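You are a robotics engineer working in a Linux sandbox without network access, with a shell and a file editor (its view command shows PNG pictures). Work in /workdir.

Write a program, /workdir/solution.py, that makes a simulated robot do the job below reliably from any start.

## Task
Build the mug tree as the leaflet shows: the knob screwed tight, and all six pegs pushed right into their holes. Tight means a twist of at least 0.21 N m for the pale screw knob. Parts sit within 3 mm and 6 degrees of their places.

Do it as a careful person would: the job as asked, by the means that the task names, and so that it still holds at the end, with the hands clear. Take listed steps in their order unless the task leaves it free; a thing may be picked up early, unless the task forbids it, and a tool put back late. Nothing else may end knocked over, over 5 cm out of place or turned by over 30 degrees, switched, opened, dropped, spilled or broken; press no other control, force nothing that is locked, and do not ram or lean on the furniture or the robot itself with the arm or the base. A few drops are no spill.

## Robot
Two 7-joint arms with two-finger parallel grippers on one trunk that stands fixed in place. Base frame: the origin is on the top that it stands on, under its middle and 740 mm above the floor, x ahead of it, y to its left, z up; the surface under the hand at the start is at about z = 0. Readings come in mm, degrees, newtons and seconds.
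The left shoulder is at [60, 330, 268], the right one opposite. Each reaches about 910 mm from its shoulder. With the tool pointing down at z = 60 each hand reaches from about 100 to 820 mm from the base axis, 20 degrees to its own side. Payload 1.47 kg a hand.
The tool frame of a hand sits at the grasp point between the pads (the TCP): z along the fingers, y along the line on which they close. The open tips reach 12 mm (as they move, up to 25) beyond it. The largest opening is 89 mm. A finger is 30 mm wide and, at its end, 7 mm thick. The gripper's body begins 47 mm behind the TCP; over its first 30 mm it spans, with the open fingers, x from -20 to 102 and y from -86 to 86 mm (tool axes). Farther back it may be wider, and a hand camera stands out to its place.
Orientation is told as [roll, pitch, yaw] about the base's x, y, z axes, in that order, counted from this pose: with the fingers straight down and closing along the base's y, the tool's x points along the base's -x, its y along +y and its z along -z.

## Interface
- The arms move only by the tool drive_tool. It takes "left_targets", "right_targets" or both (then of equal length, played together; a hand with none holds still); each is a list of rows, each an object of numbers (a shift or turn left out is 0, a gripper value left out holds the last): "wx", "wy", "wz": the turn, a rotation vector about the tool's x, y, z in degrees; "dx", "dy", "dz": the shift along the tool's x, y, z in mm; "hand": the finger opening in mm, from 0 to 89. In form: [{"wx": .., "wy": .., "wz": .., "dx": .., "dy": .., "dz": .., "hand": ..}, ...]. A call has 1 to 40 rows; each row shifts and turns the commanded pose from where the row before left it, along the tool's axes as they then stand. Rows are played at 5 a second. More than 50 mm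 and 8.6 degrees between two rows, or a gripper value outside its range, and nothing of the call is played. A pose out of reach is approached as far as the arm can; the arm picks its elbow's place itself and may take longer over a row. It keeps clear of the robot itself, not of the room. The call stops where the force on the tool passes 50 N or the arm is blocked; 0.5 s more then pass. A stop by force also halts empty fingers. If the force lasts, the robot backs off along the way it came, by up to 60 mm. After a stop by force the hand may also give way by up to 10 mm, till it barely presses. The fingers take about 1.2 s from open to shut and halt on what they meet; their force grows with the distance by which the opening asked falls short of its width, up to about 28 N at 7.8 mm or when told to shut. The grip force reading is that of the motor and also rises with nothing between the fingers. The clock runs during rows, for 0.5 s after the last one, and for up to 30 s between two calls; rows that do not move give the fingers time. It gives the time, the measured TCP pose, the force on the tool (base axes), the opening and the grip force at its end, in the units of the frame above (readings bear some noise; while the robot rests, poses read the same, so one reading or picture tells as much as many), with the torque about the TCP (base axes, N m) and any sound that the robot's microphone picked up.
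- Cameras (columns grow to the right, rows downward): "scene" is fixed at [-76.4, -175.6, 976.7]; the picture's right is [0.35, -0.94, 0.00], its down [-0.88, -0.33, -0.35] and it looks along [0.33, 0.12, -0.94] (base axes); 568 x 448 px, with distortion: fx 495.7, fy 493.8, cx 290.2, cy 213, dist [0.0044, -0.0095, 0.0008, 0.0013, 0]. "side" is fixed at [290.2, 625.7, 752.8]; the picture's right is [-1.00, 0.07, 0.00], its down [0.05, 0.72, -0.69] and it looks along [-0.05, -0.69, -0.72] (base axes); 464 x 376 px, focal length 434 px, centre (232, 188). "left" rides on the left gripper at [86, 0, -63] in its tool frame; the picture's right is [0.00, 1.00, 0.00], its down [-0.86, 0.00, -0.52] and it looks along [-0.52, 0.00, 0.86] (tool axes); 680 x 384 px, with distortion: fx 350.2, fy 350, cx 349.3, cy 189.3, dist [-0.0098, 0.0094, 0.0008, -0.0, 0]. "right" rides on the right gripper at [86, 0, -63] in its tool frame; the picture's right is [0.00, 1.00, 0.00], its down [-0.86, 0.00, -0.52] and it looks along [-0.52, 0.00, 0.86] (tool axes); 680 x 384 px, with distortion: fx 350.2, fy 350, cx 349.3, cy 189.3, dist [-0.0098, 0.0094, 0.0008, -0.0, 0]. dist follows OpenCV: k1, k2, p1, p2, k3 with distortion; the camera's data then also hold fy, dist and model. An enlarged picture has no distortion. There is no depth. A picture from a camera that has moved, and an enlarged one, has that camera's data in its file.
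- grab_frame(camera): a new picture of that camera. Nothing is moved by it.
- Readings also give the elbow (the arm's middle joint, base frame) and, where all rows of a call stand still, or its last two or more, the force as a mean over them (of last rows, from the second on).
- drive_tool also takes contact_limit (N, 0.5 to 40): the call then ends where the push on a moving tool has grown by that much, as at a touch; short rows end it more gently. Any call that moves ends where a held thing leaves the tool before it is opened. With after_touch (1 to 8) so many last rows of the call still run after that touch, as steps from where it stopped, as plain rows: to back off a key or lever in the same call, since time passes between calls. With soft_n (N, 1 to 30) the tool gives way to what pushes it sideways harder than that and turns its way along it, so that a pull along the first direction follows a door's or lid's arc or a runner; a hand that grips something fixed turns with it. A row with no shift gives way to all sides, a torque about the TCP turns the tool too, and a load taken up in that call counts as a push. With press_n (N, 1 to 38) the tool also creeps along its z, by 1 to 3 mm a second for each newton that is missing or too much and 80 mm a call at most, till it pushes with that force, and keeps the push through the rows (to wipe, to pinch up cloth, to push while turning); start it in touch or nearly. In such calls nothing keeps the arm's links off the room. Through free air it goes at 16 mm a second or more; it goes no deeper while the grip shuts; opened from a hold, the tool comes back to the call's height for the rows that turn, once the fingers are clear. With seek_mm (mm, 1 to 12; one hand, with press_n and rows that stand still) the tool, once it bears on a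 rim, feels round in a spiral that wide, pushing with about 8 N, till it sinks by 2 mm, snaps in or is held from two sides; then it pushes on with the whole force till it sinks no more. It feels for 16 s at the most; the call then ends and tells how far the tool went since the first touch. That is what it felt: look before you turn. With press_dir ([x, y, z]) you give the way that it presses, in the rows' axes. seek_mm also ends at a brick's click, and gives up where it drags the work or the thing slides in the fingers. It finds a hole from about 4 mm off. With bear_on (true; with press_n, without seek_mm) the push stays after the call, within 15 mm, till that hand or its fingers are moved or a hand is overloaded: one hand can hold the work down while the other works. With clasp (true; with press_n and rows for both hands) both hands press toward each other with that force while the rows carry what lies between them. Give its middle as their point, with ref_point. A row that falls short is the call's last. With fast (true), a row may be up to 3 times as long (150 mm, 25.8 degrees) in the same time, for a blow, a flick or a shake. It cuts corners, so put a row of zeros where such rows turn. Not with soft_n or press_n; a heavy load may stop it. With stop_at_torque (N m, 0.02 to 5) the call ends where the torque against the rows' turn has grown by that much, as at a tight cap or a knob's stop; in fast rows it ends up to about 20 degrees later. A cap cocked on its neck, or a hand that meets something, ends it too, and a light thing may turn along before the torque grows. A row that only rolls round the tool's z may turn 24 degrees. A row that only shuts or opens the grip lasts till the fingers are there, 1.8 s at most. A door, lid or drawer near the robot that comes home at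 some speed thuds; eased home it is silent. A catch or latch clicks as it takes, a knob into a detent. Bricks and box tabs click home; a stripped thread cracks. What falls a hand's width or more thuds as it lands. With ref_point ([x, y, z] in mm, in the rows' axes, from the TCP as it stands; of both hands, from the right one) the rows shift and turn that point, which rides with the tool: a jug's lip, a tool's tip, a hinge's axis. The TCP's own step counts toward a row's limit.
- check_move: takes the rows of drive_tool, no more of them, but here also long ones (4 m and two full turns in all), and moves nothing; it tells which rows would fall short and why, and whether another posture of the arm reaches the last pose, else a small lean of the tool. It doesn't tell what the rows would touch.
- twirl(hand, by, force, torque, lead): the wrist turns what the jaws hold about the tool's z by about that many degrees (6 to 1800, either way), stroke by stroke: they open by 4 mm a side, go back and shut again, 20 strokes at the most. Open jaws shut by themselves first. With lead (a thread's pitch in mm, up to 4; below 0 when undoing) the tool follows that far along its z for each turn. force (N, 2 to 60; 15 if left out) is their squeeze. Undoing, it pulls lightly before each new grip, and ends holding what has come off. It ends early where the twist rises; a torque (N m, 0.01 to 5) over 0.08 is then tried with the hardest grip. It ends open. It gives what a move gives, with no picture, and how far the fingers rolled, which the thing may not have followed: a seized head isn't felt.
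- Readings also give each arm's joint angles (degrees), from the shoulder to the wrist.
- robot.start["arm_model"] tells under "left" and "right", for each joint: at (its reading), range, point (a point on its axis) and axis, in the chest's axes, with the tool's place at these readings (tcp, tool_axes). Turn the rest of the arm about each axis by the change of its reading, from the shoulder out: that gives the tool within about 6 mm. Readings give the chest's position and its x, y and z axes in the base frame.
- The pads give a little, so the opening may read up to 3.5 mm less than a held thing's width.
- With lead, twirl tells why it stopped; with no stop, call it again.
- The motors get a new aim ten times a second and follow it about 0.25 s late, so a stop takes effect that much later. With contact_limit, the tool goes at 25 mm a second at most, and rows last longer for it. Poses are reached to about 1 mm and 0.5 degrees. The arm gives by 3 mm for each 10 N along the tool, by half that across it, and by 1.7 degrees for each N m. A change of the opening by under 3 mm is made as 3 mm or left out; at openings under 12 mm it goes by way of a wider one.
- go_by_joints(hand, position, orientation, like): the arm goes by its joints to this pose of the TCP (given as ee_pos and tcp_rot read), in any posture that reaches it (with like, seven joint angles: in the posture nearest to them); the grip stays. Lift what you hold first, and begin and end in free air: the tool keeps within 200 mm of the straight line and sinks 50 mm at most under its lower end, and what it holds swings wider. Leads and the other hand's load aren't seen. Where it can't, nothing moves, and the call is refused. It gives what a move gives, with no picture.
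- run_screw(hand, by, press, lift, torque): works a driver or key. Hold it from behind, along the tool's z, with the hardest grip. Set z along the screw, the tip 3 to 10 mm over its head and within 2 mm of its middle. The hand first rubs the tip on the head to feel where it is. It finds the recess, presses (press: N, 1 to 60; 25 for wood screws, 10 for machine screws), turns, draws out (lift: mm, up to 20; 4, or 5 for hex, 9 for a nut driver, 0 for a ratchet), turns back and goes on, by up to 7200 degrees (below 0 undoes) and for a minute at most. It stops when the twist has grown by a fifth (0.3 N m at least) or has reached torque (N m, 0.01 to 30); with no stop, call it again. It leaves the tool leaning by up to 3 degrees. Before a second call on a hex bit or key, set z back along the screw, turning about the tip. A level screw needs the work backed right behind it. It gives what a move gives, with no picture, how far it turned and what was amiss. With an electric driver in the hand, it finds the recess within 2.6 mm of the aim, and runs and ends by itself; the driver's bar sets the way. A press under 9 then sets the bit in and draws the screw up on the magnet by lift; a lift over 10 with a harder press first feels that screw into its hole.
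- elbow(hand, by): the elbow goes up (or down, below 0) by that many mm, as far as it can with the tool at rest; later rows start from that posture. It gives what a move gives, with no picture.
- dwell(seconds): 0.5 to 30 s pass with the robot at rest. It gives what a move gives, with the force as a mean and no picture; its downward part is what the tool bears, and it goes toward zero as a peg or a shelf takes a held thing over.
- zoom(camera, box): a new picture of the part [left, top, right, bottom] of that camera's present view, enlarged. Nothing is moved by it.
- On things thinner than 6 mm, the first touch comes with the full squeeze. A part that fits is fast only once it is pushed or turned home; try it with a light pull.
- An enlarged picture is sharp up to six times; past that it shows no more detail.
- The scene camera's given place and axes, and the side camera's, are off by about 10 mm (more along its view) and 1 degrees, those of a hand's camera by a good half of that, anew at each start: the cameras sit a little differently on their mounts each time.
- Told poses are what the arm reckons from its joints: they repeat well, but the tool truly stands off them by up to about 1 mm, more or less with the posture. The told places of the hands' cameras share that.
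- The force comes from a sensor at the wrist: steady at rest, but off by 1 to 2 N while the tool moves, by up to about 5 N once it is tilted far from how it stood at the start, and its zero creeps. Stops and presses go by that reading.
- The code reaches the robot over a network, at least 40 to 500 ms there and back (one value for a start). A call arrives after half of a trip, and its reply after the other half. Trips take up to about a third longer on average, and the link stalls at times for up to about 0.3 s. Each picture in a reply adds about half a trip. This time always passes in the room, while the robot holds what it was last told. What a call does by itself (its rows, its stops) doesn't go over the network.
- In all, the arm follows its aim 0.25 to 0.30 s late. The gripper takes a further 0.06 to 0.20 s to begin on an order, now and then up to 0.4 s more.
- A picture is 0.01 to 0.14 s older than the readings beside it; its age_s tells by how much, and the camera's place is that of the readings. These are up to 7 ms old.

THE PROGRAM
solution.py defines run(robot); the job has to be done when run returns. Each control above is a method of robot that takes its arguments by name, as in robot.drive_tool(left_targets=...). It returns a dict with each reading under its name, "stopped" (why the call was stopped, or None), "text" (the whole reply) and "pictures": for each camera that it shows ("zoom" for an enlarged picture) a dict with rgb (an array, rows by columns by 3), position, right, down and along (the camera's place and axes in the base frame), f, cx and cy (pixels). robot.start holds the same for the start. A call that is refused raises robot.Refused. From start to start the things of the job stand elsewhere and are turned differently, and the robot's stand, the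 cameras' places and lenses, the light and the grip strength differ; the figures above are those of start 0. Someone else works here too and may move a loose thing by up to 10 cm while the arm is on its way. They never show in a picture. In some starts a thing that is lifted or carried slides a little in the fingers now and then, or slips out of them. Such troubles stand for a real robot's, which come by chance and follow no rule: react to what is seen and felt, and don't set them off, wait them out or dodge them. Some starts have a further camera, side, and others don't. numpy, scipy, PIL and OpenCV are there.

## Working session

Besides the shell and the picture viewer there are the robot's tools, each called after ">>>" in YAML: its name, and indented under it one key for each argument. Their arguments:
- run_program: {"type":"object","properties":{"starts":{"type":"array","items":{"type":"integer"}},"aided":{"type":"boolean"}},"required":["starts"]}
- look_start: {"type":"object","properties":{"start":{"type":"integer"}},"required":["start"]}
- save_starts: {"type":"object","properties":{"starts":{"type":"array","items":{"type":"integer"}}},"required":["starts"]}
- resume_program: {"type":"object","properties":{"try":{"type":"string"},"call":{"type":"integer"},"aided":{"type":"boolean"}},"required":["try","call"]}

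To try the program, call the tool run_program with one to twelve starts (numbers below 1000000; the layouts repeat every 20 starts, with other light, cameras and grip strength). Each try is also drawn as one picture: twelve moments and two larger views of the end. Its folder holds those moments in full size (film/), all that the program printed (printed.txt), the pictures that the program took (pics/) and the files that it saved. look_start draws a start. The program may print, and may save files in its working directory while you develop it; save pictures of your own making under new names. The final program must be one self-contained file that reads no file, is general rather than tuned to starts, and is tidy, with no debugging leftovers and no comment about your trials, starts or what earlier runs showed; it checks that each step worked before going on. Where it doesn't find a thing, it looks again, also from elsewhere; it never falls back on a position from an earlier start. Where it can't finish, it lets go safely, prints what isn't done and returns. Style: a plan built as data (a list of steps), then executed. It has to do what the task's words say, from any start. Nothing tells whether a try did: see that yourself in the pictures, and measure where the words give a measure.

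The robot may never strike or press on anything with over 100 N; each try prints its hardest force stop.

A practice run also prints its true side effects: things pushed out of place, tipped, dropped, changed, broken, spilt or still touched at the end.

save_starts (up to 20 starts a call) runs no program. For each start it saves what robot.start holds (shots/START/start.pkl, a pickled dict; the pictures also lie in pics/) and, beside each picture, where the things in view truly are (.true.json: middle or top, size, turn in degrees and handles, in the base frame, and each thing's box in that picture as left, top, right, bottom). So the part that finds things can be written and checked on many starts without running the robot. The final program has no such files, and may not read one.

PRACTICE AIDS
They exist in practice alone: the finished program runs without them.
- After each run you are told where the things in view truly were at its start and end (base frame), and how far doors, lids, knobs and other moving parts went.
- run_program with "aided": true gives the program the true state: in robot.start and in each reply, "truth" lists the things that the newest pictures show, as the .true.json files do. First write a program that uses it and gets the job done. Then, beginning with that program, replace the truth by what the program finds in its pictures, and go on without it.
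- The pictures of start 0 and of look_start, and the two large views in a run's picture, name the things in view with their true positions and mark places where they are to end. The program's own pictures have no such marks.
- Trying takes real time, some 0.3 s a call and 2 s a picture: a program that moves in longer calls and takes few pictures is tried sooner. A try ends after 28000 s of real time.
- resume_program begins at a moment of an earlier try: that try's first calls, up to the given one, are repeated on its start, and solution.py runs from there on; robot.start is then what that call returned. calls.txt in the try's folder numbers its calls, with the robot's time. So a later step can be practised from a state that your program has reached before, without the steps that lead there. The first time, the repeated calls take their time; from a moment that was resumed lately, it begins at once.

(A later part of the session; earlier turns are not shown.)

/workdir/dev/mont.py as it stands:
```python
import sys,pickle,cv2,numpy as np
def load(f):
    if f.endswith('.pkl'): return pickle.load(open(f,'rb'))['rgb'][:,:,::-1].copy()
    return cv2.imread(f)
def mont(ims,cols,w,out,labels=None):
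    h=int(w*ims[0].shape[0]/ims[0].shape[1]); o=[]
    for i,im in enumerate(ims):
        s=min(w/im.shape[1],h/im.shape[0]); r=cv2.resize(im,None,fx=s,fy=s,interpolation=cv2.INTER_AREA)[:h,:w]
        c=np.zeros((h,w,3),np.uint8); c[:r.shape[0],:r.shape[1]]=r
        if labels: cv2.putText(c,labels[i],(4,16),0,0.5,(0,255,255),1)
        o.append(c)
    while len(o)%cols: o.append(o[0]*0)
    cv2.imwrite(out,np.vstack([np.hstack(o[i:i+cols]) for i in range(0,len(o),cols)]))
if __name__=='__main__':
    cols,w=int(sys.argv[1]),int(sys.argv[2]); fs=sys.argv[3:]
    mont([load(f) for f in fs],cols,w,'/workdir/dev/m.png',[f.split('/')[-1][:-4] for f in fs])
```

```bash
cd /workdir && cat src/20_vision.py src/30_room.py
```

```text
# ---------------------------------------------------------------- shapes

def perpendicular(points, tangents, outward, eye):
    """Normals of the planes through the eye and these pieces of edge, pointing outward."""
    normals = unit(np.cross(tangents, points - eye))
    return normals * np.where(np.sum(normals * outward, -1) < 0, -1, 1)[:, None]


@dataclass
class Edges:
    """Points on edges, with the normals of the planes in which the eye sees them."""
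    points: np.ndarray
    normals: np.ndarray

    def __add__(self, other):
        return Edges(np.r_[self.points, other.points], np.r_[self.normals, other.normals])

    def __getitem__(self, which):
        return Edges(self.points[which], self.normals[which])

    def moved(self, T):
        return Edges(apply(T, self.points), self.normals @ T[:3, :3].T)


class Turned:
    """A part turned on a lathe. Its frame is at the middle of its underside, z along its axis."""

    def __init__(self, name, colour, profile, bore=0.0, holes=False):
        self.name, self.colour, self.bore, self.holes = name, colour, bore, holes
        self.profile = np.array(profile, float)
        self.radius, self.height = self.profile.max(0)
        self.middle = UP * self.height / 2

    def rings(self, count=24):
        around = heading(np.linspace(0, 360, count, endpoint=False))
        return self.profile[:, None, :1] * around + self.profile[:, None, 1:] * UP

    def outline(self, eye):
        """Where the line of sight grazes the part, seen from a point in its frame."""
        closed = np.r_[[[0, self.profile[0, 1]]], self.profile, [[0, self.profile[-1, 1]]]]
        steps = np.diff(closed, axis=0)
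        faces = unit(steps[:, ::-1] * [1, -1])
        distance, towards = max(norm(eye[:2]), 1e-6), bearing(eye)
        level = np.sum(faces * (closed[:-1] - [0, eye[2]]), 1)
        spacing = max(1.5, self.radius / 14)
        points, tangents, outward = [], [], []
        for start, step, (out, up), offset in zip(closed, steps, faces, level):
            if abs(offset) < abs(out) * distance:
                count = int(norm(step) / spacing + 0.7)
                r, z = (start + (np.arange(count)[:, None] + 0.5) / max(count, 1) * step).T
                for side in (-1, 1):
                    way = heading(towards + side * np.degrees(np.arccos(offset / (out * distance))))
                    points.append(r[:, None] * way + z[:, None] * UP)
                    tangents.append(np.tile(step[0] * way + step[1] * UP, (count, 1)))
                    outward.append(np.tile(out * way + up * UP, (count, 1)))
        for k, (r, z) in enumerate(self.profile):
            if steps[k, 0] * steps[k + 1, 1] > steps[k, 1] * steps[k + 1, 0]:
                angles = np.linspace(0, 360, int(2 * np.pi * r / spacing) + 1, endpoint=False)
                facing = faces[k:k + 2, :1] * distance * np.cos(np.radians(angles - towards)) - level[k:k + 2, None]
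                ways = heading(angles[facing[0] * facing[1] < 0])
                out, up = faces[k] + faces[k + 1]
                points.append(r * ways + z * UP)
                tangents.append(np.cross(UP, ways))
                outward.append(out * ways + up * UP)
        points, tangents, outward = map(np.concatenate, (points, tangents, outward))
        return Edges(points, perpendicular(points, tangents, outward, eye))

    def marks(self, eye, bore=True, holes=True):
        """The rims of the bore and of the peg holes that face the eye."""
        around = heading(np.arange(0, 360, 15.0))
        rims = []
        if bore and self.bore and abs(unit(eye - self.middle)[2]) > 0.5:
            rims.append(self.bore * around + UP * self.height * (eye[2] > 0))
        for angle in HOLE_BEARINGS if holes and self.holes else ():
            mouth, axis = hole(angle)
            if unit(eye - mouth) @ heading(angle) > 0.25:
                rims.append(hole_rim(angle, around))
        edges = Edges(np.empty((0, 3)), np.empty((0, 3)))
        for rim in rims:
            edges += Edges(rim, perpendicular(rim, np.roll(rim, 1, 0) - np.roll(rim, -1, 0), rim - rim.mean(0), eye))
        return edges

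    def balls(self):
        """Balls that cover the part."""
        radius = min(self.radius, self.height / 2)
        heights = np.linspace(0.8 * radius, self.height - 0.8 * radius, int(self.height / radius / 1.5) + 1)
        return np.array([(0, 0, z, self.radius + 1) for z in heights])


def hole(angle):
    """The mouth of a hub's peg hole and its axis, pointing out."""
    return heading(angle) * HUB.radius + UP * HOLE_HEIGHT, heading(angle, HOLE_RISE)


def hole_rim(angle, around):
    """Points where the hole meets the hub's wall, or nearer to or farther from its axis as `around` is scaled."""
    side, up = around[:, :1] * HOLE_RADIUS, around[:, 1:2] * HOLE_RADIUS
    out = np.sqrt(HUB.radius ** 2 - side ** 2)
    rise = np.radians(HOLE_RISE)
    z = HOLE_HEIGHT + up / np.cos(rise) + (out - HUB.radius) * np.tan(rise)
    return out * heading(angle) + side * heading(angle + 90) + z * UP


HOLE_BEARINGS, HOLE_HEIGHT, HOLE_RISE, HOLE_RADIUS = (0.0, 120.0, 240.0), 30.5, 40.0, 5.1
HUB = Turned("hub", "pale", [(24, 0), (28.4, 4), (29, 7), (29, 41), (28, 44), (23.5, 50)], 4.6, True)
SPACER = Turned("spacer", "red", [(17, 0), (18, 2), (18, 5), (14, 9), (17.5, 20), (17.5, 32), (14, 43), (18, 47),
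                                  (18, 50), (17, 52)], 4.6)
COLLAR = Turned("collar", "red", [(13.5, 0), (18.3, 7), (18.3, 13), (13.5, 20)], 4.6)
KNOB = Turned("knob", "pale", [(12, 0), (13.5, 2), (13.5, 7), (9, 11), (9, 13), (14.5, 20), (15.5, 26), (14, 32),
                               (8, 40), (2, 47), (0.5, 48)])
PEG = Turned("peg", "dark", [(5, 0), (5, 27), (7.5, 30), (7.5, 33), (6, 35), (7.5, 44), (7, 54), (5.5, 76), (8, 82),
                             (8.5, 86), (7, 91), (3, 94), (0.5, 95)])
DISC = Turned("foot", "red", [(80, 0), (80, 11), (72, 18)])
FOOT = Turned("foot", "red", [(80, 0), (80, 11), (72, 18), (58, 21), (32, 24), (22, 30), (14.5, 40), (23.5, 58),
                              (21.5, 73), (14, 85), (20.5, 94), (20, 98)])
ROD = Turned("rod", "steel", [(4, 98), (4, 279.8), (2.8, 281)])


# ---------------------------------------------------------------- pictures

TONE_WEIGHTS = np.float32([3.0, 3.0, 1.0])


def soft_step(value, width):
    return 0.5 + 0.5 * np.tanh(value / width / 2)


def finger_blocks(opening):
    """The corners of boxes that cover the fingers and their links, in the tool frame."""
    half, tip = opening / 2, fingertip_reach(opening)
    boxes = [((-15, 15), (half, half + 7.3), (tip - 46, tip)), ((-8, 8), (half, half + 14.5), (tip - 60, tip - 17)),
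             ((-20, 20), (half + 4, half + 40), (tip - 62, tip - 38))]
    return [np.array(list(itertools.product(*box))) * [1, side, 1] for box in boxes for side in (-1, 1)]


class View:
    """A picture without its distortion, as tones: log red/green, log green/blue and log brightness."""

    def __init__(self, picture, frame, table=0.0, tool=None, opening=None):
        self.frame, self.table, self.tool, self.opening = frame, table, tool, opening
        self.focal = np.array([picture["f"], picture.get("fy", picture["f"])])
        self.centre = np.array([picture["cx"], picture["cy"]])
        rgb = np.ascontiguousarray(picture["rgb"])
        if "dist" in picture:
            lens = np.r_[np.c_[np.diag(self.focal), self.centre], [[0, 0, 1]]]
            rgb = cv2.undistort(rgb, lens, np.array(picture["dist"]))
        light = np.log(cv2.GaussianBlur(rgb.astype(np.float32), (0, 0), 0.7) + 6)
        self.tones = np.dstack([light[..., 0] - light[..., 1], light[..., 1] - light[..., 2], light.mean(2)])
        self.size = np.array(rgb.shape[1::-1])

    @property
    def eye(self):
        return self.frame[:3, 3]

    def depth(self, points):
        return (points - self.eye) @ self.frame[:3, 2]

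    def project(self, points):
        local = (np.asarray(points) - self.eye) @ self.frame[:3, :3]
        return local[..., :2] / np.maximum(local[..., 2:], 1.0) * self.focal + self.centre

    def on_plane(self, pixels, z=0.0):
        rays = np.concatenate([(pixels - self.centre) / self.focal, np.ones(pixels.shape[:-1] + (1,))], -1)
        rays = rays @ self.frame[:3, :3].T
        return self.eye + rays * (z - self.eye[2]) / np.minimum(rays[..., 2:], -1e-6)

    def sample(self, image, pixels):
        """An image's values at any array of pixels; zero outside it."""
        flat = np.clip(pixels.reshape(-1, 2), -9, 9000).astype(np.float32)
        grid = np.resize(flat, (len(flat) // 256 + 1, 256, 2))
        values = cv2.remap(image, grid, None, cv2.INTER_LINEAR)
        return values.reshape((-1,) + image.shape[2:])[:len(flat)].reshape(pixels.shape[:-1] + image.shape[2:])

    def paint(self, mask, points):
        """Marks what the convex hull of these points covers."""
        if (self.depth(points) > 3).all():
            corners = cv2.convexHull(np.clip(self.project(points), -9000, 9000).astype(np.float32))
            cv2.fillConvexPoly(mask, np.round(corners * 8).astype(np.int32), 1.0, shift=3)

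    def silhouette(self, shape, frame):
        mask = np.zeros(self.size[::-1], np.float32)
        rings = apply(frame, shape.rings())
        for lower, upper in zip(rings, rings[1:]):
            self.paint(mask, np.r_[lower, upper])
        return mask

    @cached_property
    def clear(self):
        """Where the picture shows the room and not the hand's own fingers."""
        hidden = np.ones(self.size[::-1], np.float32)
        hidden[3:-3, 3:-3] = 0
        for block in finger_blocks(self.opening) if self.tool is not None else ():
            self.paint(hidden, apply(self.tool, block))
        return 1 - cv2.dilate(hidden, np.ones((int(self.focal[0] / 120) * 2 + 1,) * 2))

    @cached_property
    def colours(self):
        """How much each pixel looks like each material."""
        red, yellow, bright = np.moveaxis(self.tones - np.float32(self.table), -1, 0)
        small = cv2.resize(np.clip(bright * 60 + 128, 0, 255).astype(np.uint8), None, fx=0.25, fy=0.25)
        around = (cv2.resize(cv2.medianBlur(small, 31), self.size).astype(np.float32) - 128) / 60
        reddish = soft_step(red - 0.07 - 0.35 * np.maximum(yellow, 0.1), 0.02)
        return {"red": reddish,
                "pale": soft_step(yellow + 0.05 * np.clip(bright, -1, 1) - 0.115, 0.02) * (1 - reddish),
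                "dark": soft_step(np.maximum(around, -0.4) - bright - 0.27, 0.05) * soft_step(red + 0.06, 0.02),
                "paper": soft_step(-red - yellow - 0.12, 0.025) * soft_step(bright, 0.08)}

    def normals(self, edges):
        return unit((edges.normals @ self.frame[:3, :3])[:, :2] / self.focal)

    def contrast(self, edges, offsets):
        """How sharply the tones change at these distances (mm) outward of each edge point."""
        scale = self.focal[0] / self.depth(edges.points)[:, None, None]
        normals = self.normals(edges)[:, None]
        pixels = self.project(edges.points)[:, None] + normals * offsets[:, None] * scale
        step = np.maximum(1.0, 0.6 * (offsets[1] - offsets[0]) * scale) * normals
        along = np.clip(0.5 * scale, 0.7, 3.0) * normals[..., ::-1] * [1, -1]
        change = sum(self.sample(self.tones, pixels + k * along + step) - self.sample(self.tones, pixels + k * along - step)
                     for k in (-1, 0, 1)) / 3
        inside = ((pixels > 3) & (pixels < self.size - 4)).all(-1)
        return norm(change * TONE_WEIGHTS) * inside

    def find_edges(self, edges, reach):
        """The pixel of the sharpest edge within reach (mm) of each point, and how clear it is (0 to 1)."""
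        scale = self.focal[0] / self.depth(edges.points)
        reach = max(reach, 2.0 / np.median(scale))
        offsets = np.linspace(-reach, reach, 25)
        contrast = self.contrast(edges, offsets)
        peaks = (contrast[:, 1:-1] >= contrast[:, :-2]) & (contrast[:, 1:-1] >= contrast[:, 2:])
        best = 1 + np.argmax(contrast[:, 1:-1] * peaks * (1 - 0.6 * (offsets[1:-1] / reach) ** 2), 1)
        rows = np.arange(len(best))
        before, peak, after = (contrast[rows, best + k] for k in (-1, 0, 1))
        fraction = np.clip((after - before) / (2 * (2 * peak - before - after) + 1e-6), -0.5, 0.5)
        distance = (offsets[best] + fraction * (offsets[1] - offsets[0])) * scale
        pixels = self.project(edges.points) + self.normals(edges) * distance[:, None]
        return pixels, np.clip((peak - 0.04) / 0.14, 0, 1) * peaks[rows, best - 1]


# ---------------------------------------------------------------- finding and measuring things

@dataclass(eq=False)
class Thing:
    """A part and its frame."""
    shape: Turned
    frame: np.ndarray

    @property
    def place(self):
        return self.frame[:3, 3]

    @property
    def axis(self):
        return self.frame[:3, 2]

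    @property
    def middle(self):
        return apply(self.frame, self.shape.middle)

    @property
    def yaw(self):
        return bearing(self.frame[:3, 0])

    def moved(self, T):
        return Thing(self.shape, T @ self.frame)

    def balls(self):
        balls = self.shape.balls()
        return np.c_[apply(self.frame, balls[:, :3]), balls[:, 3]]


def visible_edges(view, things, hiding=(), bore=True, holes=True):
    """The edges of these things that no finger and no other thing hides."""
    everything = [*things, *hiding]
    masks = [view.silhouette(thing.shape, thing.frame) for thing in everything]
    found = Edges(np.empty((0, 3)), np.empty((0, 3)))
    for thing, own in zip(things, masks):
        eye = apply(inverse(thing.frame), view.eye)
        outline = thing.shape.outline(eye).moved(thing.frame)
        margin = np.maximum(1.5, 0.4 * view.focal[0] / np.maximum(view.depth(outline.points), 10))[:, None]
        edges = outline[view.sample(own, view.project(outline.points) + margin * view.normals(outline)) < 0.5]
        edges += thing.shape.marks(eye, bore, holes).moved(thing.frame)
        pixels = view.project(edges.points)
        shown = (view.sample(view.clear, pixels) > 0.9) & (view.depth(edges.points) > 20)
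        for other, mask in zip(everything, masks):
            if other is not thing:
                covered = view.sample(cv2.dilate(mask, np.ones((5, 5))), pixels) > 0.1
                shown &= ~(covered & in_front(other, edges.points, view.eye))
        found += edges[shown]
    return found


def in_front(thing, points, eye):
    """Whether the thing, where it covers these points in a picture, is the nearer."""
    start, ends = apply(inverse(thing.frame), eye), apply(inverse(thing.frame), points)
    samples = ends[:, None] + unit(start - ends)[:, None] * np.arange(0.0, 320.0, 3.0)[:, None]
    r, z = thing.shape.profile.T
    inside = norm(samples[..., :2]) < np.interp(samples[..., 2], z, r, left=-9, right=-9) + 1.5
    return inside.any(1)


@dataclass
class Fit:
    """A motion that brings things to where pictures show them, and the share of their edges that then agree."""
    motion: np.ndarray
    agreement: float
    count: int


def fit(views, things, spread, about=None, hiding=(), reach=4.0, **marks):
    """Moves things as one body till their edges meet those in the pictures.

    `spread` tells how far they may be off: shifts along and turns round the axes of the frame `about`.
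    """
    about = pose(things[0].middle) if about is None else about
    spread, state = np.array(spread, float), np.zeros(6)
    free = np.flatnonzero(spread)

    def motion(values):
        return about @ pose(values[:3], rotation(values[3:])) @ inverse(about)

    def edges_now():
        moved = [thing.moved(motion(state)) for thing in things]
        pairs = [(view, visible_edges(view, moved, hiding, **marks)) for view in views]
        return [(view, edges) for view, edges in pairs if len(edges.points)]

    state[:3] = best_shift(edges_now(), about[:3, :3], spread[:3], reach)
    agreement, count = 0.0, 0
    for window in (min(reach, 3.0), 2.0, 1.2, 0.8):
        seen = [(view, apply(inverse(motion(state)), edges.points), view.normals(edges), *view.find_edges(edges, window))
                for view, edges in edges_now()]
        if not seen:
            break
        clearness = np.concatenate([item[4] for item in seen])
        pixel = np.concatenate([view.depth(points) / view.focal[0] for view, points, *_ in seen])

        def misses(values):
            return pixel * np.concatenate([np.sum((view.project(apply(motion(values), points)) - pixels) * normals, 1)
                                           for view, points, normals, pixels, _ in seen])

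        noise = 0.08 + 0.35 * pixel
        J = np.array([misses(state + 0.01 * np.eye(6)[k]) - misses(state) for k in free]).T / 0.01
        for _ in range(6):
            miss = misses(state)
            weight = 0.25 * clearness / (1 + (miss / (noise + window / 8)) ** 2) ** 2 / noise ** 2
            state[free] -= np.linalg.solve(J.T @ (weight[:, None] * J) + np.diag(spread[free] ** -2.0),
                                           J.T @ (weight * miss) + state[free] / spread[free] ** 2)
        agreement = float(np.mean((np.abs(misses(state)) < 0.3 + pixel) * np.minimum(2 * clearness, 1)))
        count = len(pixel)
    return Fit(motion(state), agreement, count)


def best_shift(seen, axes, spread, reach):
    """The shift, up to reach, that lays the most edge points on edges."""
    steps = np.linspace(-reach, reach, 2 * int(min(reach / 0.7, 12)) + 1)
    grid = np.array(list(itertools.product(*[steps[np.abs(steps) <= 3 * s + 1e-6] for s in spread])))
    votes = -0.5 * np.sum((grid / np.maximum(spread, 1e-6)) ** 2, 1)
    offsets = np.linspace(-1.8 * reach, 1.8 * reach, 2 * len(steps) + 9)
    for view, edges in seen:
        edges = edges[::len(edges.points) // 120 + 1]
        strength = np.minimum(view.contrast(edges, offsets) / 0.3, 1)
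        index = np.round((grid @ axes.T @ edges.normals.T - offsets[0]) / (offsets[1] - offsets[0])).astype(int)
        votes += strength[np.arange(len(strength)), np.clip(index, 0, len(offsets) - 1)].sum(1)
    return grid[np.argmax(votes)]


def likeness(view, shape, R, places):
    """How well a picture shows the shape, turned by R, at each place (0 to 1), and how much of it is in sight."""
    sight = unit(places + R @ shape.middle - view.eye)
    right = unit(np.cross(sight, view.frame[:3, 1]))
    ways = heading(np.arange(0, 360, 22.5))
    ways = ways[:, :1] * right[:, None] + ways[:, 1:2] * np.cross(sight, right)[:, None]
    local = ways @ R
    r, z = shape.profile[np.argmax(np.stack([norm(local[..., :2]), local[..., 2]], -1) @ shape.profile.T, -1)].T
    rim = (r.T[..., None] * unit(local * [1, 1, 0]) + z.T[..., None] * UP) @ R.T + places[:, None]
    margin = max(3.0, shape.radius / 14)
    core = 0.5 * (rim + (places + R @ shape.middle)[:, None])
    inner, outer, core = view.project(rim - margin * ways), view.project(rim + margin * ways), view.project(core)
    own = view.colours[shape.colour]
    shown = view.sample(view.clear, inner) * view.sample(view.clear, outer)
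    score = view.sample(own, inner) * (0.4 + 0.6 * view.sample(own, core))
    score *= np.clip(1 - view.sample(own, outer) - view.sample(view.colours["paper"], outer), 0, 1)
    return (score * shown).sum(1) / (shown.sum(1) + 1e-6), shown.mean(1)


# ---------------------------------------------------------------- routes

LEAFLET_WIDTH, LEAFLET_HEIGHT, LEAFLET_RUN, LEAFLET_DEPTH = 420.0, 265.0, 134.0, 193.0
TRUNK = [(0, 0, 54, 0, 115), (45, 0, 42, 70, 115), (-75, 0, 45, 70, 115), (-25, 0, 40, 100, 250),
         (-65, 0, 42, 250, 400), (-110, 0, 45, 400, 560), (-150, 0, 45, 560, 720)]
CRUISE_HEIGHTS = (0.0, 210.0, 330.0, 410.0)
NEEDED_GAP, AMPLE_GAP = 4.0, 28.0


@dataclass
class Obstacles:
    """Upright cylinders (x, y, radius, bottom, top), balls, and the leaflet's frame."""
    cylinders: list = field(default_factory=list)
    balls: list = field(default_factory=list)
    leaflet: np.ndarray = None

    def gap(self, balls):
        """How far each of these balls is from the nearest obstacle."""
        x, y, z, radius = np.moveaxis(balls.astype(np.float32), -1, 0)
        gap = z + np.float32(NEEDED_GAP - 1)
        gap = np.where(gap - radius > NEEDED_GAP + 6, 3 * gap - 2 * (radius + NEEDED_GAP + 6), gap)
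        for cx, cy, r, bottom, top in np.float32(self.cylinders):
            out, over = np.hypot(x - cx, y - cy) - r, np.maximum(z - top, bottom - z)
            gap = np.minimum(gap, np.hypot(np.maximum(out, 0), np.maximum(over, 0))
                             + np.minimum(np.maximum(out, over), 0))
        for cx, cy, cz, r in np.float32(self.balls):
            gap = np.minimum(gap, np.sqrt((x - cx) ** 2 + (y - cy) ** 2 + (z - cz) ** 2) - r)
        if self.leaflet is not None:
            depth, side, _ = np.moveaxis(apply(inverse(self.leaflet), balls[..., :3]), -1, 0)
            face = unit([-LEAFLET_HEIGHT, LEAFLET_RUN]) @ [depth.ravel(), z.ravel()]
            stand = np.max([face.reshape(z.shape), z - LEAFLET_HEIGHT, np.abs(side) - LEAFLET_WIDTH / 2], 0)
            gap = np.minimum(gap, np.minimum(stand - 4, LEAFLET_DEPTH + 10 - depth))
        return gap - radius


def arc(start, goal, centre, long_way, count):
    """Poses that swing about the shoulder from start to goal, the tool turning one way round or the other."""
    s = np.arange(1, count + 1) / count
    a, b = start[:3, 3] - centre, goal[:3, 3] - centre
    radius = norm(a[:2]) + s * (norm(b[:2]) - norm(a[:2]))
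    path = np.tile(np.eye(4), (count, 1, 1))
    path[:, :3, 3] = centre + radius[:, None] * heading(bearing(a) + s * wrap(bearing(b) - bearing(a)))
    path[:, 2, 3] = start[2, 3] + s * (goal[2, 3] - start[2, 3])
    quaternion = Rotation.from_matrix(goal[:3, :3] @ start[:3, :3].T).as_quat()
    twist = wrap(2 * np.degrees(np.arctan2(quaternion[2], quaternion[3])))
    rest = rotation_vector(rotation(-UP * twist) @ goal[:3, :3] @ start[:3, :3].T)
    twist -= 360 * np.sign(twist) * long_way
    path[:, :3, :3] = rotation(s[:, None] * UP * twist) @ rotation(s[:, None] * rest) @ start[:3, :3]
    return path


@dataclass
class Route:
    """A way to the first pose of a manoeuvre, with the posture in which the manoeuvre ends."""
    choice: int
    path: np.ndarray
    work: np.ndarray
    joints: np.ndarray
    cost: float


class Planner:
    """Tries manoeuvres in thought, for reach and for room."""

    def __init__(self, arm, obstacles, opening=None, load=None, start=None):
        self.arm, self.linkage, self.obstacles = arm, arm.linkage, obstacles
        self.start, self.joints = start or (arm.aim, arm.joints)
        self.hand = hand_balls(arm.opening if opening is None else opening)
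        if load is not None:
            self.hand = np.r_[self.hand, load.balls()]

    def gaps(self, paths, postures, obstacles):
        """The room that is left at each pose of each path."""
        hand = np.einsum("nkij,sj->nksi", paths[..., :3, :3], self.hand[:, :3]) + paths[..., None, :3, 3]
        hand = np.concatenate([hand, np.broadcast_to(self.hand[:, 3:], hand.shape[:-1] + (1,))], -1)
        links = self.linkage.balls(postures.reshape(-1, 7)).reshape(paths.shape[:2] + (9, 4))
        gap = obstacles.gap(np.concatenate([hand, links[:, :, :6]], 2)).min(-1)
        base = Obstacles([(*self.linkage.shoulder[:2], 58.0, 0.0, 200.0)]).gap(hand).min(-1)
        apart = norm(hand[:, :, :6, None, :3] - links[:, :, None, 6:, :3])
        own = (apart - hand[:, :, :6, None, 3] - links[:, :, None, 6:, 3]).min((-1, -2))
        return np.minimum(np.minimum(gap, base), own + 8)

    def slack(self, postures):
        return np.minimum(postures - self.linkage.low, self.linkage.high - postures).min(-1)

    def routes(self, manoeuvres, near=None, costs=None):
        """Routes that work, the best first. A manoeuvre is a list of poses joined by straight moves.

        `near` are the obstacles that count during the manoeuvre itself.
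        """
        ways, works, choices = [], [], []
        for choice, poses in enumerate(manoeuvres):
            work = np.concatenate([poses[0][None]] + [line(a, b, 6) for a, b in zip(poses, poses[1:])])
            floor = -1.0
            for height in CRUISE_HEIGHTS:
                over = [shifted(T, UP * max(0.0, height - T[2, 3])) for T in (self.start, poses[0])]
                if over[0][2, 3] + over[1][2, 3] < floor + 30:
                    continue
                floor = over[0][2, 3] + over[1][2, 3]
                for long_way in (False, True):
                    swing_round = arc(over[0], over[1], self.linkage.shoulder, long_way, 22)
                    if lengths(over[0], swing_round)[1].sum() < 325:
                        ways.append(np.concatenate([line(self.start, over[0], 6), swing_round,
                                                    line(over[1], poses[0], 7)]))
                        works.append(work)
                        choices.append(choice)
        ways, works, choices = np.array(ways), np.array(works), np.array(choices)
        count = ways.shape[1]
        postures, short = self.linkage.follow(self.joints, np.concatenate([ways, works], 1))
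        slack = self.slack(postures)
        jerk = np.abs(np.diff(postures, axis=1)).max((1, 2))
        least_slack = min(2.0, self.slack(self.joints) - 0.5)
        good = np.flatnonzero((short.max(1) < 2.5) & (slack[:, :count].min(1) > least_slack)
                              & (slack[:, count:].min(1) > 4) & (jerk < 32))
        if not len(good):
            return []
        on_way = self.gaps(ways[good], postures[good, :count], self.obstacles)
        at_work = self.gaps(works[good], postures[good, count:], near or self.obstacles).min(1)
        here = self.gaps(self.start[None, None], self.joints[None, None], self.obstacles)[0, 0]
        found = []
        for k, gaps, work_gap in zip(good, on_way, at_work):
            shifts, turns = lengths(self.start, ways[k])
            run = np.cumsum(shifts + 2 * turns)
            wanted = np.minimum(min(here - 2, NEEDED_GAP) + run / 8, NEEDED_GAP + (run[-1] - run) / 8)
            if work_gap < NEEDED_GAP or (gaps < np.minimum(wanted, 20)).any():
                continue
            cost = np.maximum(shifts / ROW_SHIFT, turns / ROW_TURN).sum() / 5 + 0.4 * max(0, AMPLE_GAP - work_gap)
            cost += 0.15 * max(0, 30 - slack[k, count:].min()) + 0.1 * max(0, jerk[k] - 15)
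            cost += 0.05 * max(0, 35 - postures[k, count:, 3].min()) + 0.03 * max(0, abs(postures[k, -1, 2]) - 45)
            cost += 0 if costs is None else costs[choices[k]]
            found.append(Route(int(choices[k]), ways[k], works[k], postures[k, -1], float(cost)))
        return sorted(found, key=lambda route: route.cost)
```

View /workdir/dev/m.png

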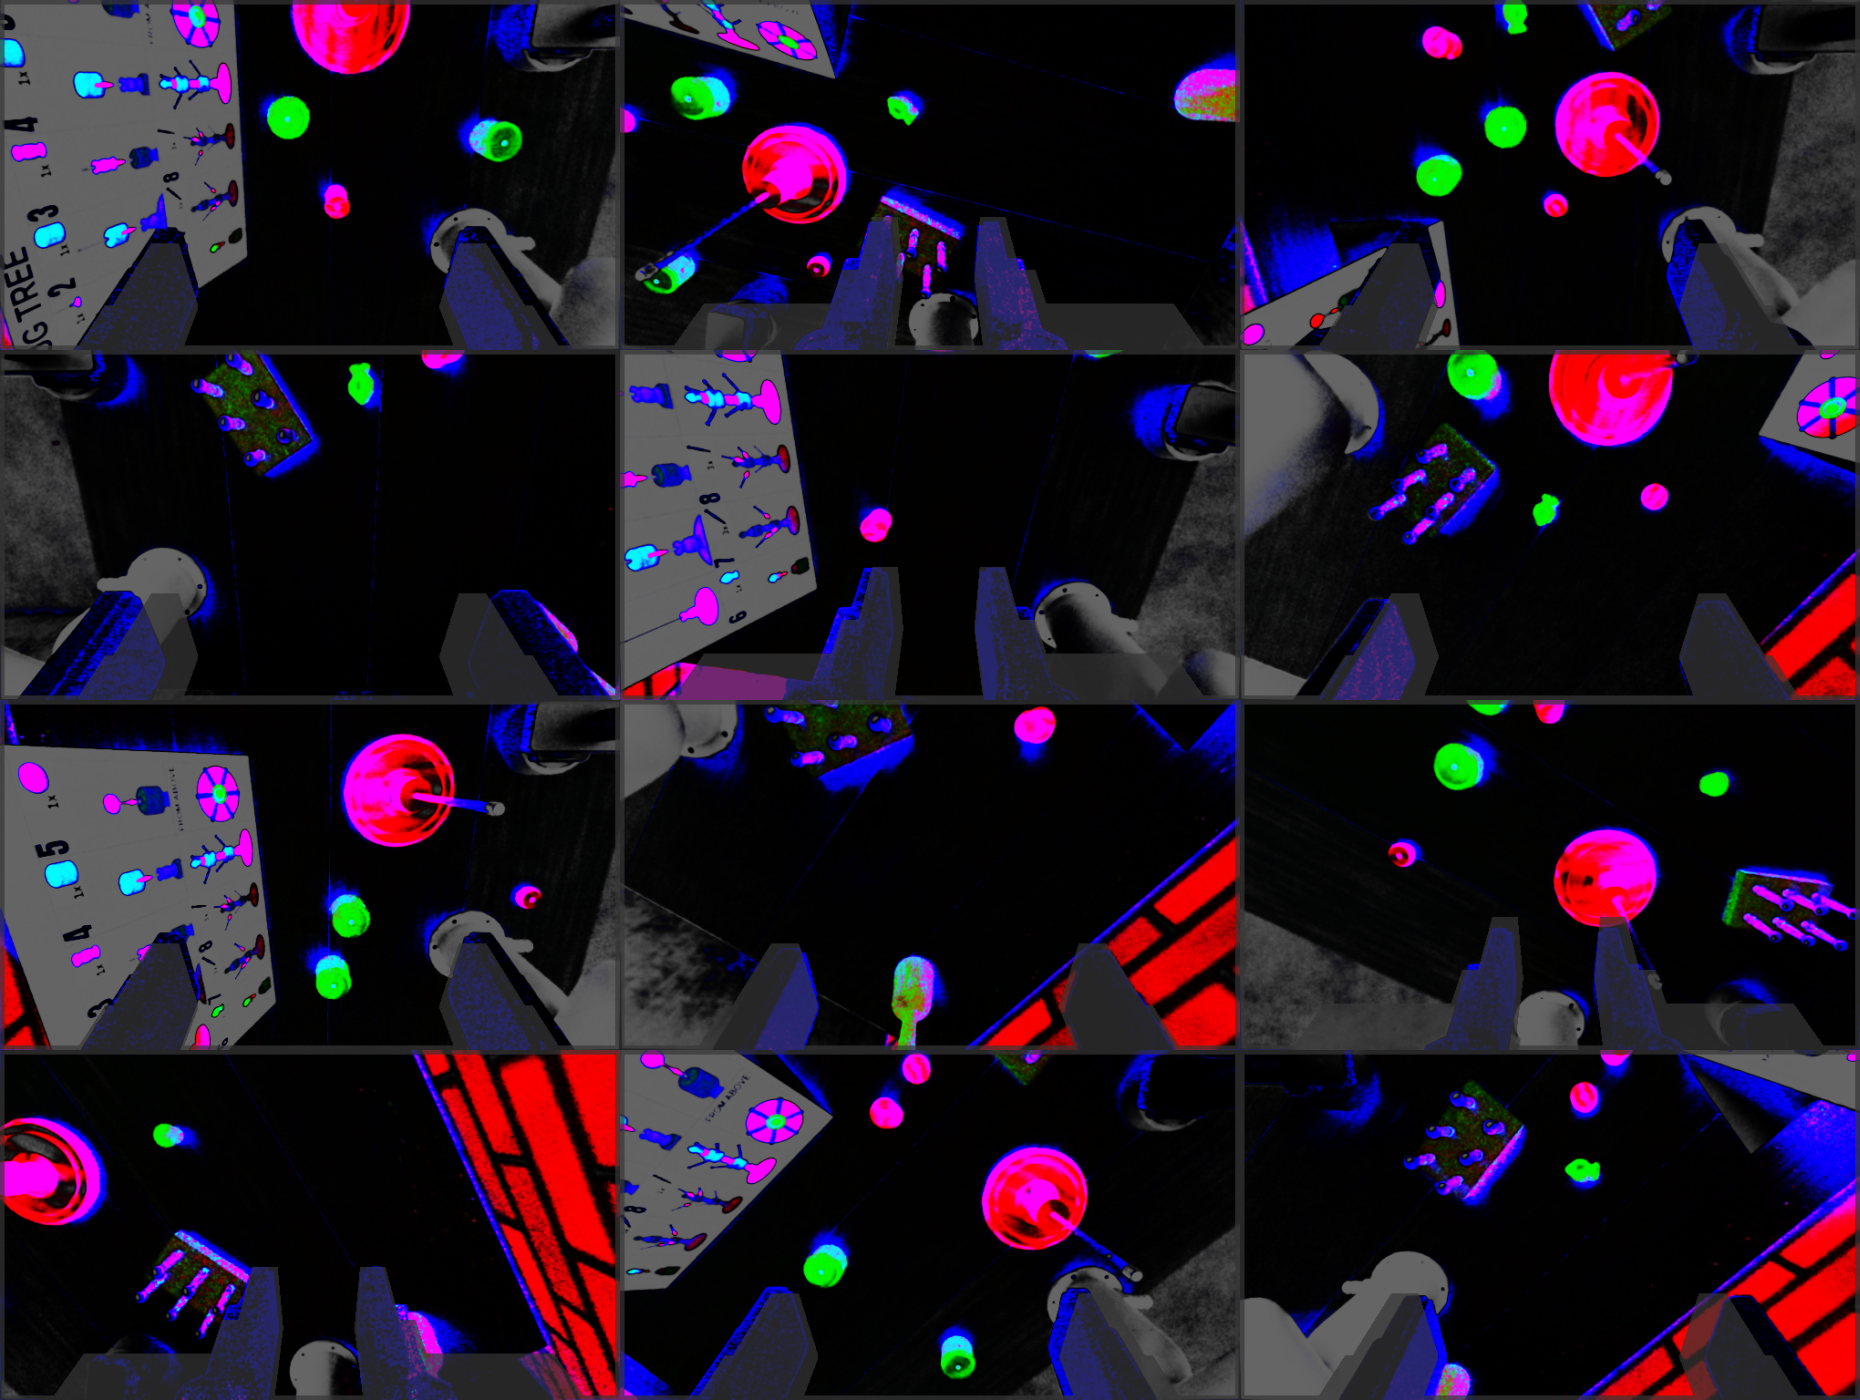

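```bash
cd /workdir && cat dev/off.py dev/build.sh dev/tcal.py dev/fcal.py /tmp/t5.py; nproc; free -g
```

```text
import sys,pickle,glob,json,time
sys.path.insert(0,'/workdir/dev')
def lib(*extra):
    g={'__name__':'lib'}; import types; m=types.ModuleType('lib'); sys.modules['lib']=m
    src=''.join(open(f).read() for f in sorted(glob.glob('/workdir/src/*.py'))+list(extra))
    open('/tmp/lib_src.py','w').write(src)
    exec(compile(src,'/tmp/lib_src.py','exec'),m.__dict__); return m
class Fake:
    class Refused(Exception): pass
    def __init__(s,n): s.start=pickle.load(open(f'/workdir/shots/{n}/start.pkl','rb'))
def P(f): return pickle.load(open(f,'rb'))
#!/bin/bash
# build.sh [extra files]: concatenates src (+ extras) into solution.py
cd /workdir; cat src/*.py "$@" > solution.py; python3 -m py_compile solution.py
import sys,time; sys.path.insert(0,'/workdir/dev')
from base import *
from scipy.optimize import least_squares
class View:
    def __init__(s,pic,mount=np.zeros(6)):
        s.rgb=pic['rgb']; s.f=np.array([pic['f'],pic.get('fy',pic['f'])]); s.c=np.array([pic['cx'],pic['cy']])
        if 'dist' in pic:
            K=np.array([[s.f[0],0,s.c[0]],[0,s.f[1],s.c[1]],[0,0,1]]); s.rgb=cv2.undistort(s.rgb,K,np.array(pic['dist']))
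        u,_,vt=np.linalg.svd(np.c_[pic['right'],pic['down'],pic['along']]); s.R0=u@vt; s.p0=np.array(pic['position'],float); s.remount(mount)
    def remount(s,m):
        s.R=s.R0@Rot.from_rotvec(m[:3],degrees=True).as_matrix(); s.p=s.p0+s.R0@m[3:]
    def project(s,P):
        v=(np.asarray(P)-s.p)@s.R; return v[...,:2]/v[...,2:]*s.f+s.c
    def rays(s,uv):
        uv=np.asarray(uv,float); return np.concatenate([(uv-s.c)/s.f,np.ones(uv.shape[:-1]+(1,))],-1)@s.R.T
    def on_plane(s,uv,z=0):
        d=s.rays(uv); return s.p+d*((z-s.p[2])/d[...,2:])
def plan_view(v,lo,shape,res=1.0):
    x,y=np.meshgrid(lo[0]+res*np.arange(shape[0]),lo[1]+res*np.arange(shape[1]),indexing='ij')
    P=np.stack([x,y,0*x],-1); uv=v.project(P).astype(np.float32)
    g=np.log(v.rgb.astype(np.float32).mean(2)+8)
    ok=np.ones(g.shape,np.uint8); ok[:4]=ok[-4:]=0; ok[:,:4]=ok[:,-4:]=0; ok[235:,40:240]=0; ok[235:,440:660]=0
    im=cv2.remap(g,uv[...,0],uv[...,1],cv2.INTER_CUBIC,borderMode=cv2.BORDER_REPLICATE); m=cv2.remap(ok,uv[...,0],uv[...,1],cv2.INTER_NEAREST)>0
    m&=((P-v.p)@v.R[:,2]>50)&(np.linalg.norm(P-v.p,axis=-1)<1.8*v.p[2])
    im=cv2.GaussianBlur(im,(0,0),1.2)-cv2.GaussianBlur(im,(0,0),6)
    im/=np.sqrt(cv2.GaussianBlur(im*im,(0,0),6))+0.004
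    return im,m
def matches(views,lo,shape,reach,half=24):
    maps=[plan_view(v,lo,shape) for v in views]; out=[]
    for i in range(len(views)):
        for j in range(i):
            (a,ma),(b,mb)=maps[i],maps[j]; both=cv2.erode((ma&mb).astype(np.uint8),np.ones((2*half+1,)*2))
            h=half+reach
            for x in range(h,shape[0]-h,half):
                for y in range(h,shape[1]-h,half):
                    if not both[x,y]: continue
                    s=cv2.matchTemplate(b[x-h:x+h+1,y-h:y+h+1],a[x-half:x+half+1,y-half:y+half+1],cv2.TM_CCOEFF_NORMED)
                    k,l=np.unravel_index(s.argmax(),s.shape)
                    if s[k,l]<0.45 or not(0<k<2*reach and 0<l<2*reach): continue
                    g=np.array([s[k+1,l]-s[k-1,l],s[k,l+1]-s[k,l-1]])/2
                    xy=(s[k+1,l+1]+s[k-1,l-1]-s[k+1,l-1]-s[k-1,l+1])/4
                    H=-np.array([[s[k+1,l]+s[k-1,l]-2*s[k,l],xy],[xy,s[k,l+1]+s[k,l-1]-2*s[k,l]]])
                    w,V=np.linalg.eigh(H)
                    if w[0]<=1e-3: continue
                    d=np.array([k,l])-reach+np.clip(np.linalg.solve(H,g),-1,1)
                    P=np.array([lo[0]+x,lo[1]+y,0.])
                    out.append((i,j,*views[i].project(P),*views[j].project(P+[*d,0]),*((V*np.sqrt(w/0.1)).T.ravel()),s[k,l]))
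    return np.array(out)
def calibrate(pics,verbose=False):
    views=[View(p) for p in pics]; m=np.zeros(6)
    mid=np.mean([v.on_plane(v.c) for v in views],0); lo=mid[:2]-330
    def res(x,M):
        for v in views: v.remount(x)
        A=np.zeros((len(M),3)); B=A.copy()
        for k,v in enumerate(views):
            s=M[:,0]==k; A[s]=v.on_plane(M[s,2:4]); s=M[:,1]==k; B[s]=v.on_plane(M[s,4:6])
        k=400/np.mean([v.p[2] for v in views])
        return k*np.einsum('nij,nj->ni',M[:,6:10].reshape(-1,2,2),(A-B)[:,:2]).ravel()
    for reach,scales in ((24,(4,1.5,0.6)),(4,(0.4,))):
        for v in views: v.remount(m)
        M=matches(views,lo,(660,660),reach)
        for sc in scales:
            r=least_squares(lambda x:np.r_[res(x,M),x/[5,5,5,50,50,50]],m,loss='cauchy',f_scale=sc); m=r.x
        e=np.linalg.norm(res(m,M).reshape(-1,2),axis=1)
        if verbose: print(reach,len(M),(e<0.8).sum(),np.median(e).round(2),m.round(2),np.median(M[:,-1]).round(2))
    return m
if __name__=='__main__':
    pics=[pickle.load(open(f'/workdir/runs/003_start0/cal{k}.pkl','rb')) for k in range(10)]
    np.set_printoptions(suppress=True)
    for sub in ([0,1,2,3,4,5,6,7,8,9],[0,3,4],[0,1,4,5],[1,5,6],[0,4,7],[2,3,5],[0,1,3,5]):
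        t=time.time(); calibrate([pics[k] for k in sub],True); print(sub,time.time()-t)
import sys,time; sys.path.insert(0,'/workdir/dev')
from tcal import *
np.set_printoptions(suppress=True,linewidth=200)
CAMR=np.array([[0,-.8552,-.5183],[1,0,0],[0,-.5183,.8552]]); u,_,vt=np.linalg.svd(CAMR); CAMR=u@vt
def tipz(o): return 12+np.sqrt(55**2-(o/2-8.93)**2)-42.04
def edges(o,g):
    h=o/2+g[0]; t=tipz(o); P=[];D=[];I=[]
    for s in (1,-1):
        segs=[((9,h,t+g[1]),(-9,h,t+g[1]),(0,-1,1),10),((-g[2],h,t-7),(-g[2],h,t-34),(-1,-1,0),14),
              ((g[3],h+g[4],t-5),(g[3],h+g[4],t-14),(0,1,0),6),((g[5],h+3,t+g[6]),(g[5],h+5,t+g[6]),(0,0,1),3),
              ((g[7],h+g[8],t-22),(g[7],h+g[8],t-32),(0,1,0),6)]
        for k,(a,b,n,N) in enumerate(segs):
            if k<2 and o<45: continue
            a,b,n=[np.array(v,float)*[1,s,1] for v in (a,b,n)]
            for f in np.linspace(0,1,N): P.append(a+(b-a)*f); D.append([(b-a)/np.linalg.norm(b-a),n]); I.append(k)
    return np.array(P),np.array(D),np.array(I)
def toolview(pic):
    v=View(pic); v.R0=CAMR; v.p0=CAMP; v.remount(np.zeros(6)); v.g=cv2.GaussianBlur(v.rgb.astype(np.float32).mean(2),(0,0),0.7); return v
def measure(v,o,g,reach):
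    P,D,I=edges(o,g); uv=v.project(P); t=v.project(P+.1*D[:,0])-uv; t/=np.linalg.norm(t,axis=1)[:,None]; n=t[:,::-1]*[1,-1]
    n*=np.sign(((v.project(P+.1*D[:,1])-uv)*n).sum(1))[:,None]
    s=np.arange(-reach-1,reach+1.01,.25); q=(uv[:,None]+n[:,None]*s[:,None]).astype(np.float32)
    a=cv2.remap(v.g,q[...,0],q[...,1],cv2.INTER_CUBIC); d=a[:,8:]-a[:,:-8]; k=d.argmax(1); w=np.maximum(d-0.5*d.max(1,keepdims=True),0)*(np.abs(np.arange(d.shape[1])-k[:,None])<8)
    off=(w*s[4:-4]).sum(1)/(w.sum(1)+1e-9); H,W=v.g.shape
    ok=(d.max(1)>8)&(uv[:,1]<H-reach-4)&(uv[:,0]>reach+3)&(uv[:,0]<W-reach-4)&(uv[:,1]>reach+3)
    return uv+n*off[:,None],n,ok,I
if __name__=='__main__':
    d='/workdir/runs/003_start0/'
    pics=[pickle.load(open(d+f'cal{k}.pkl','rb')) for k in range(10)]; views=[View(p) for p in pics]
    m=np.array([-.3,-.12,0,3.9,-.3,-6.8]); g=np.array([0,-.5,14.5,15,7,14,-.5,15,12.])
    for v in views: v.remount(m)
    import os
    if not os.path.exists('/tmp/M.npy'): np.save('/tmp/M.npy',matches(views,np.array([20,-130]),(660,660),4))
    M=np.load('/tmp/M.npy')
    def tres(x):
        for v in views: v.remount(x)
        A=np.zeros((len(M),3)); B=A.copy()
        for k,v in enumerate(views):
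            s=M[:,0]==k; A[s]=v.on_plane(M[s,2:4]); s=M[:,1]==k; B[s]=v.on_plane(M[s,4:6])
        return 400/np.mean([v.p[2] for v in views])*np.einsum('nij,nj->ni',M[:,6:10].reshape(-1,2,2),(A-B)[:,:2]).ravel()
    F=[(toolview(pickle.load(open(d+f'fing{z}{n}.pkl','rb'))),o) for z in ('','z') for n,o in ((89,88.8),(70,70),(50,50.1),(30,30),(12,12))]
    for tw in (0,0.03):
      for reach in (10,5,3,2):
        for v,o in F: v.remount(m)
        obs=[measure(v,o,g,reach*v.f[0]/350) for v,o in F]
        def fres(m,g):
            out=[]
            for (v,o),(q,n,ok,I) in zip(F,obs):
                v.remount(m); out.append((((v.project(edges(o,g)[0])-q)*n).sum(1)*350/v.f[0])[ok])
            return np.concatenate(out)
        g0=g.copy()
        r=least_squares(lambda x:np.r_[fres(x[:6],x[6:]),tw*tres(x[:6]) if tw else [],(x[6:]-g0)*.05,20*(x[8]-x[9])],np.r_[m,g],loss='soft_l1',f_scale=.2); m,g=r.x[:6],r.x[6:]
        e=fres(m,g); print(tw,reach,m.round(2),g.round(2),len(e),np.median(np.abs(e)).round(3))
    I=np.concatenate([I[ok] for q,n,ok,I in obs]); print([np.std(e[I==k]).round(2) for k in range(5)])
    ims=[]
    for v,o in F[5:9]:
        im=v.rgb[:384,:,::-1].copy()
        for q in v.project(edges(o,g)[0]): cv2.circle(im,tuple(np.round(q).astype(int)),1,(0,0,255),-1)
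        ims.append(im)
    cv2.imwrite('dev/m.png',np.vstack([np.hstack(ims[:2]),np.hstack(ims[2:])]))
import sys; sys.path.insert(0,'/workdir/dev')
from off import *
lib(); from lib import *
from mont import mont
def tool(p):
    s,c=p['state'],p['cam']; return pose(s[c+'_ee_pos'],Rotation.from_euler('xyz',s[c+'_tcp_rot'],degrees=True).as_matrix()@FINGERS_DOWN)
ims=[]
for run,names in (('010_start20',['sv1L','sv2R']),('010_start24',['sv1L','sv0R']),('010_start26',['sv2L','sv0R']),('010_start31',['sv1L','sv0R']),('010_start33',['sv2L','sv2R']),('010_start34',['sv1L','sv0R'])):
  for n in names:
    p=P(f'runs/{run}/{n}.pkl'); T=tool(p); v=View(p,T@pose(CAMERA_PLACE,CAMERA_AXES),0,T,p['state'][p['cam']+'_opening'])
    x,y=np.meshgrid(np.arange(120,440,8),np.arange(-300,400,8)); px=v.project(np.stack([x,y,0*x],-1)).reshape(-1,2)
    v.table=np.median(v.sample(v.tones,px)[v.sample(v.clear,px)>.9],0); c=v.colours
    im=np.dstack([c['dark']+.4*c['paper'],c['pale']+.4*c['paper'],c['red']+.4*c['paper']])*(.3+.7*v.clear[...,None])+.15*(1-v.clear[...,None])
    ims.append(np.clip(im*255,0,255).astype(np.uint8))
mont(ims,3,620,'dev/m.png')
2
               total        used        free      shared  buff/cache   available
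Mem:               3           0           3           0           0           3
Swap:              0           0           0
```

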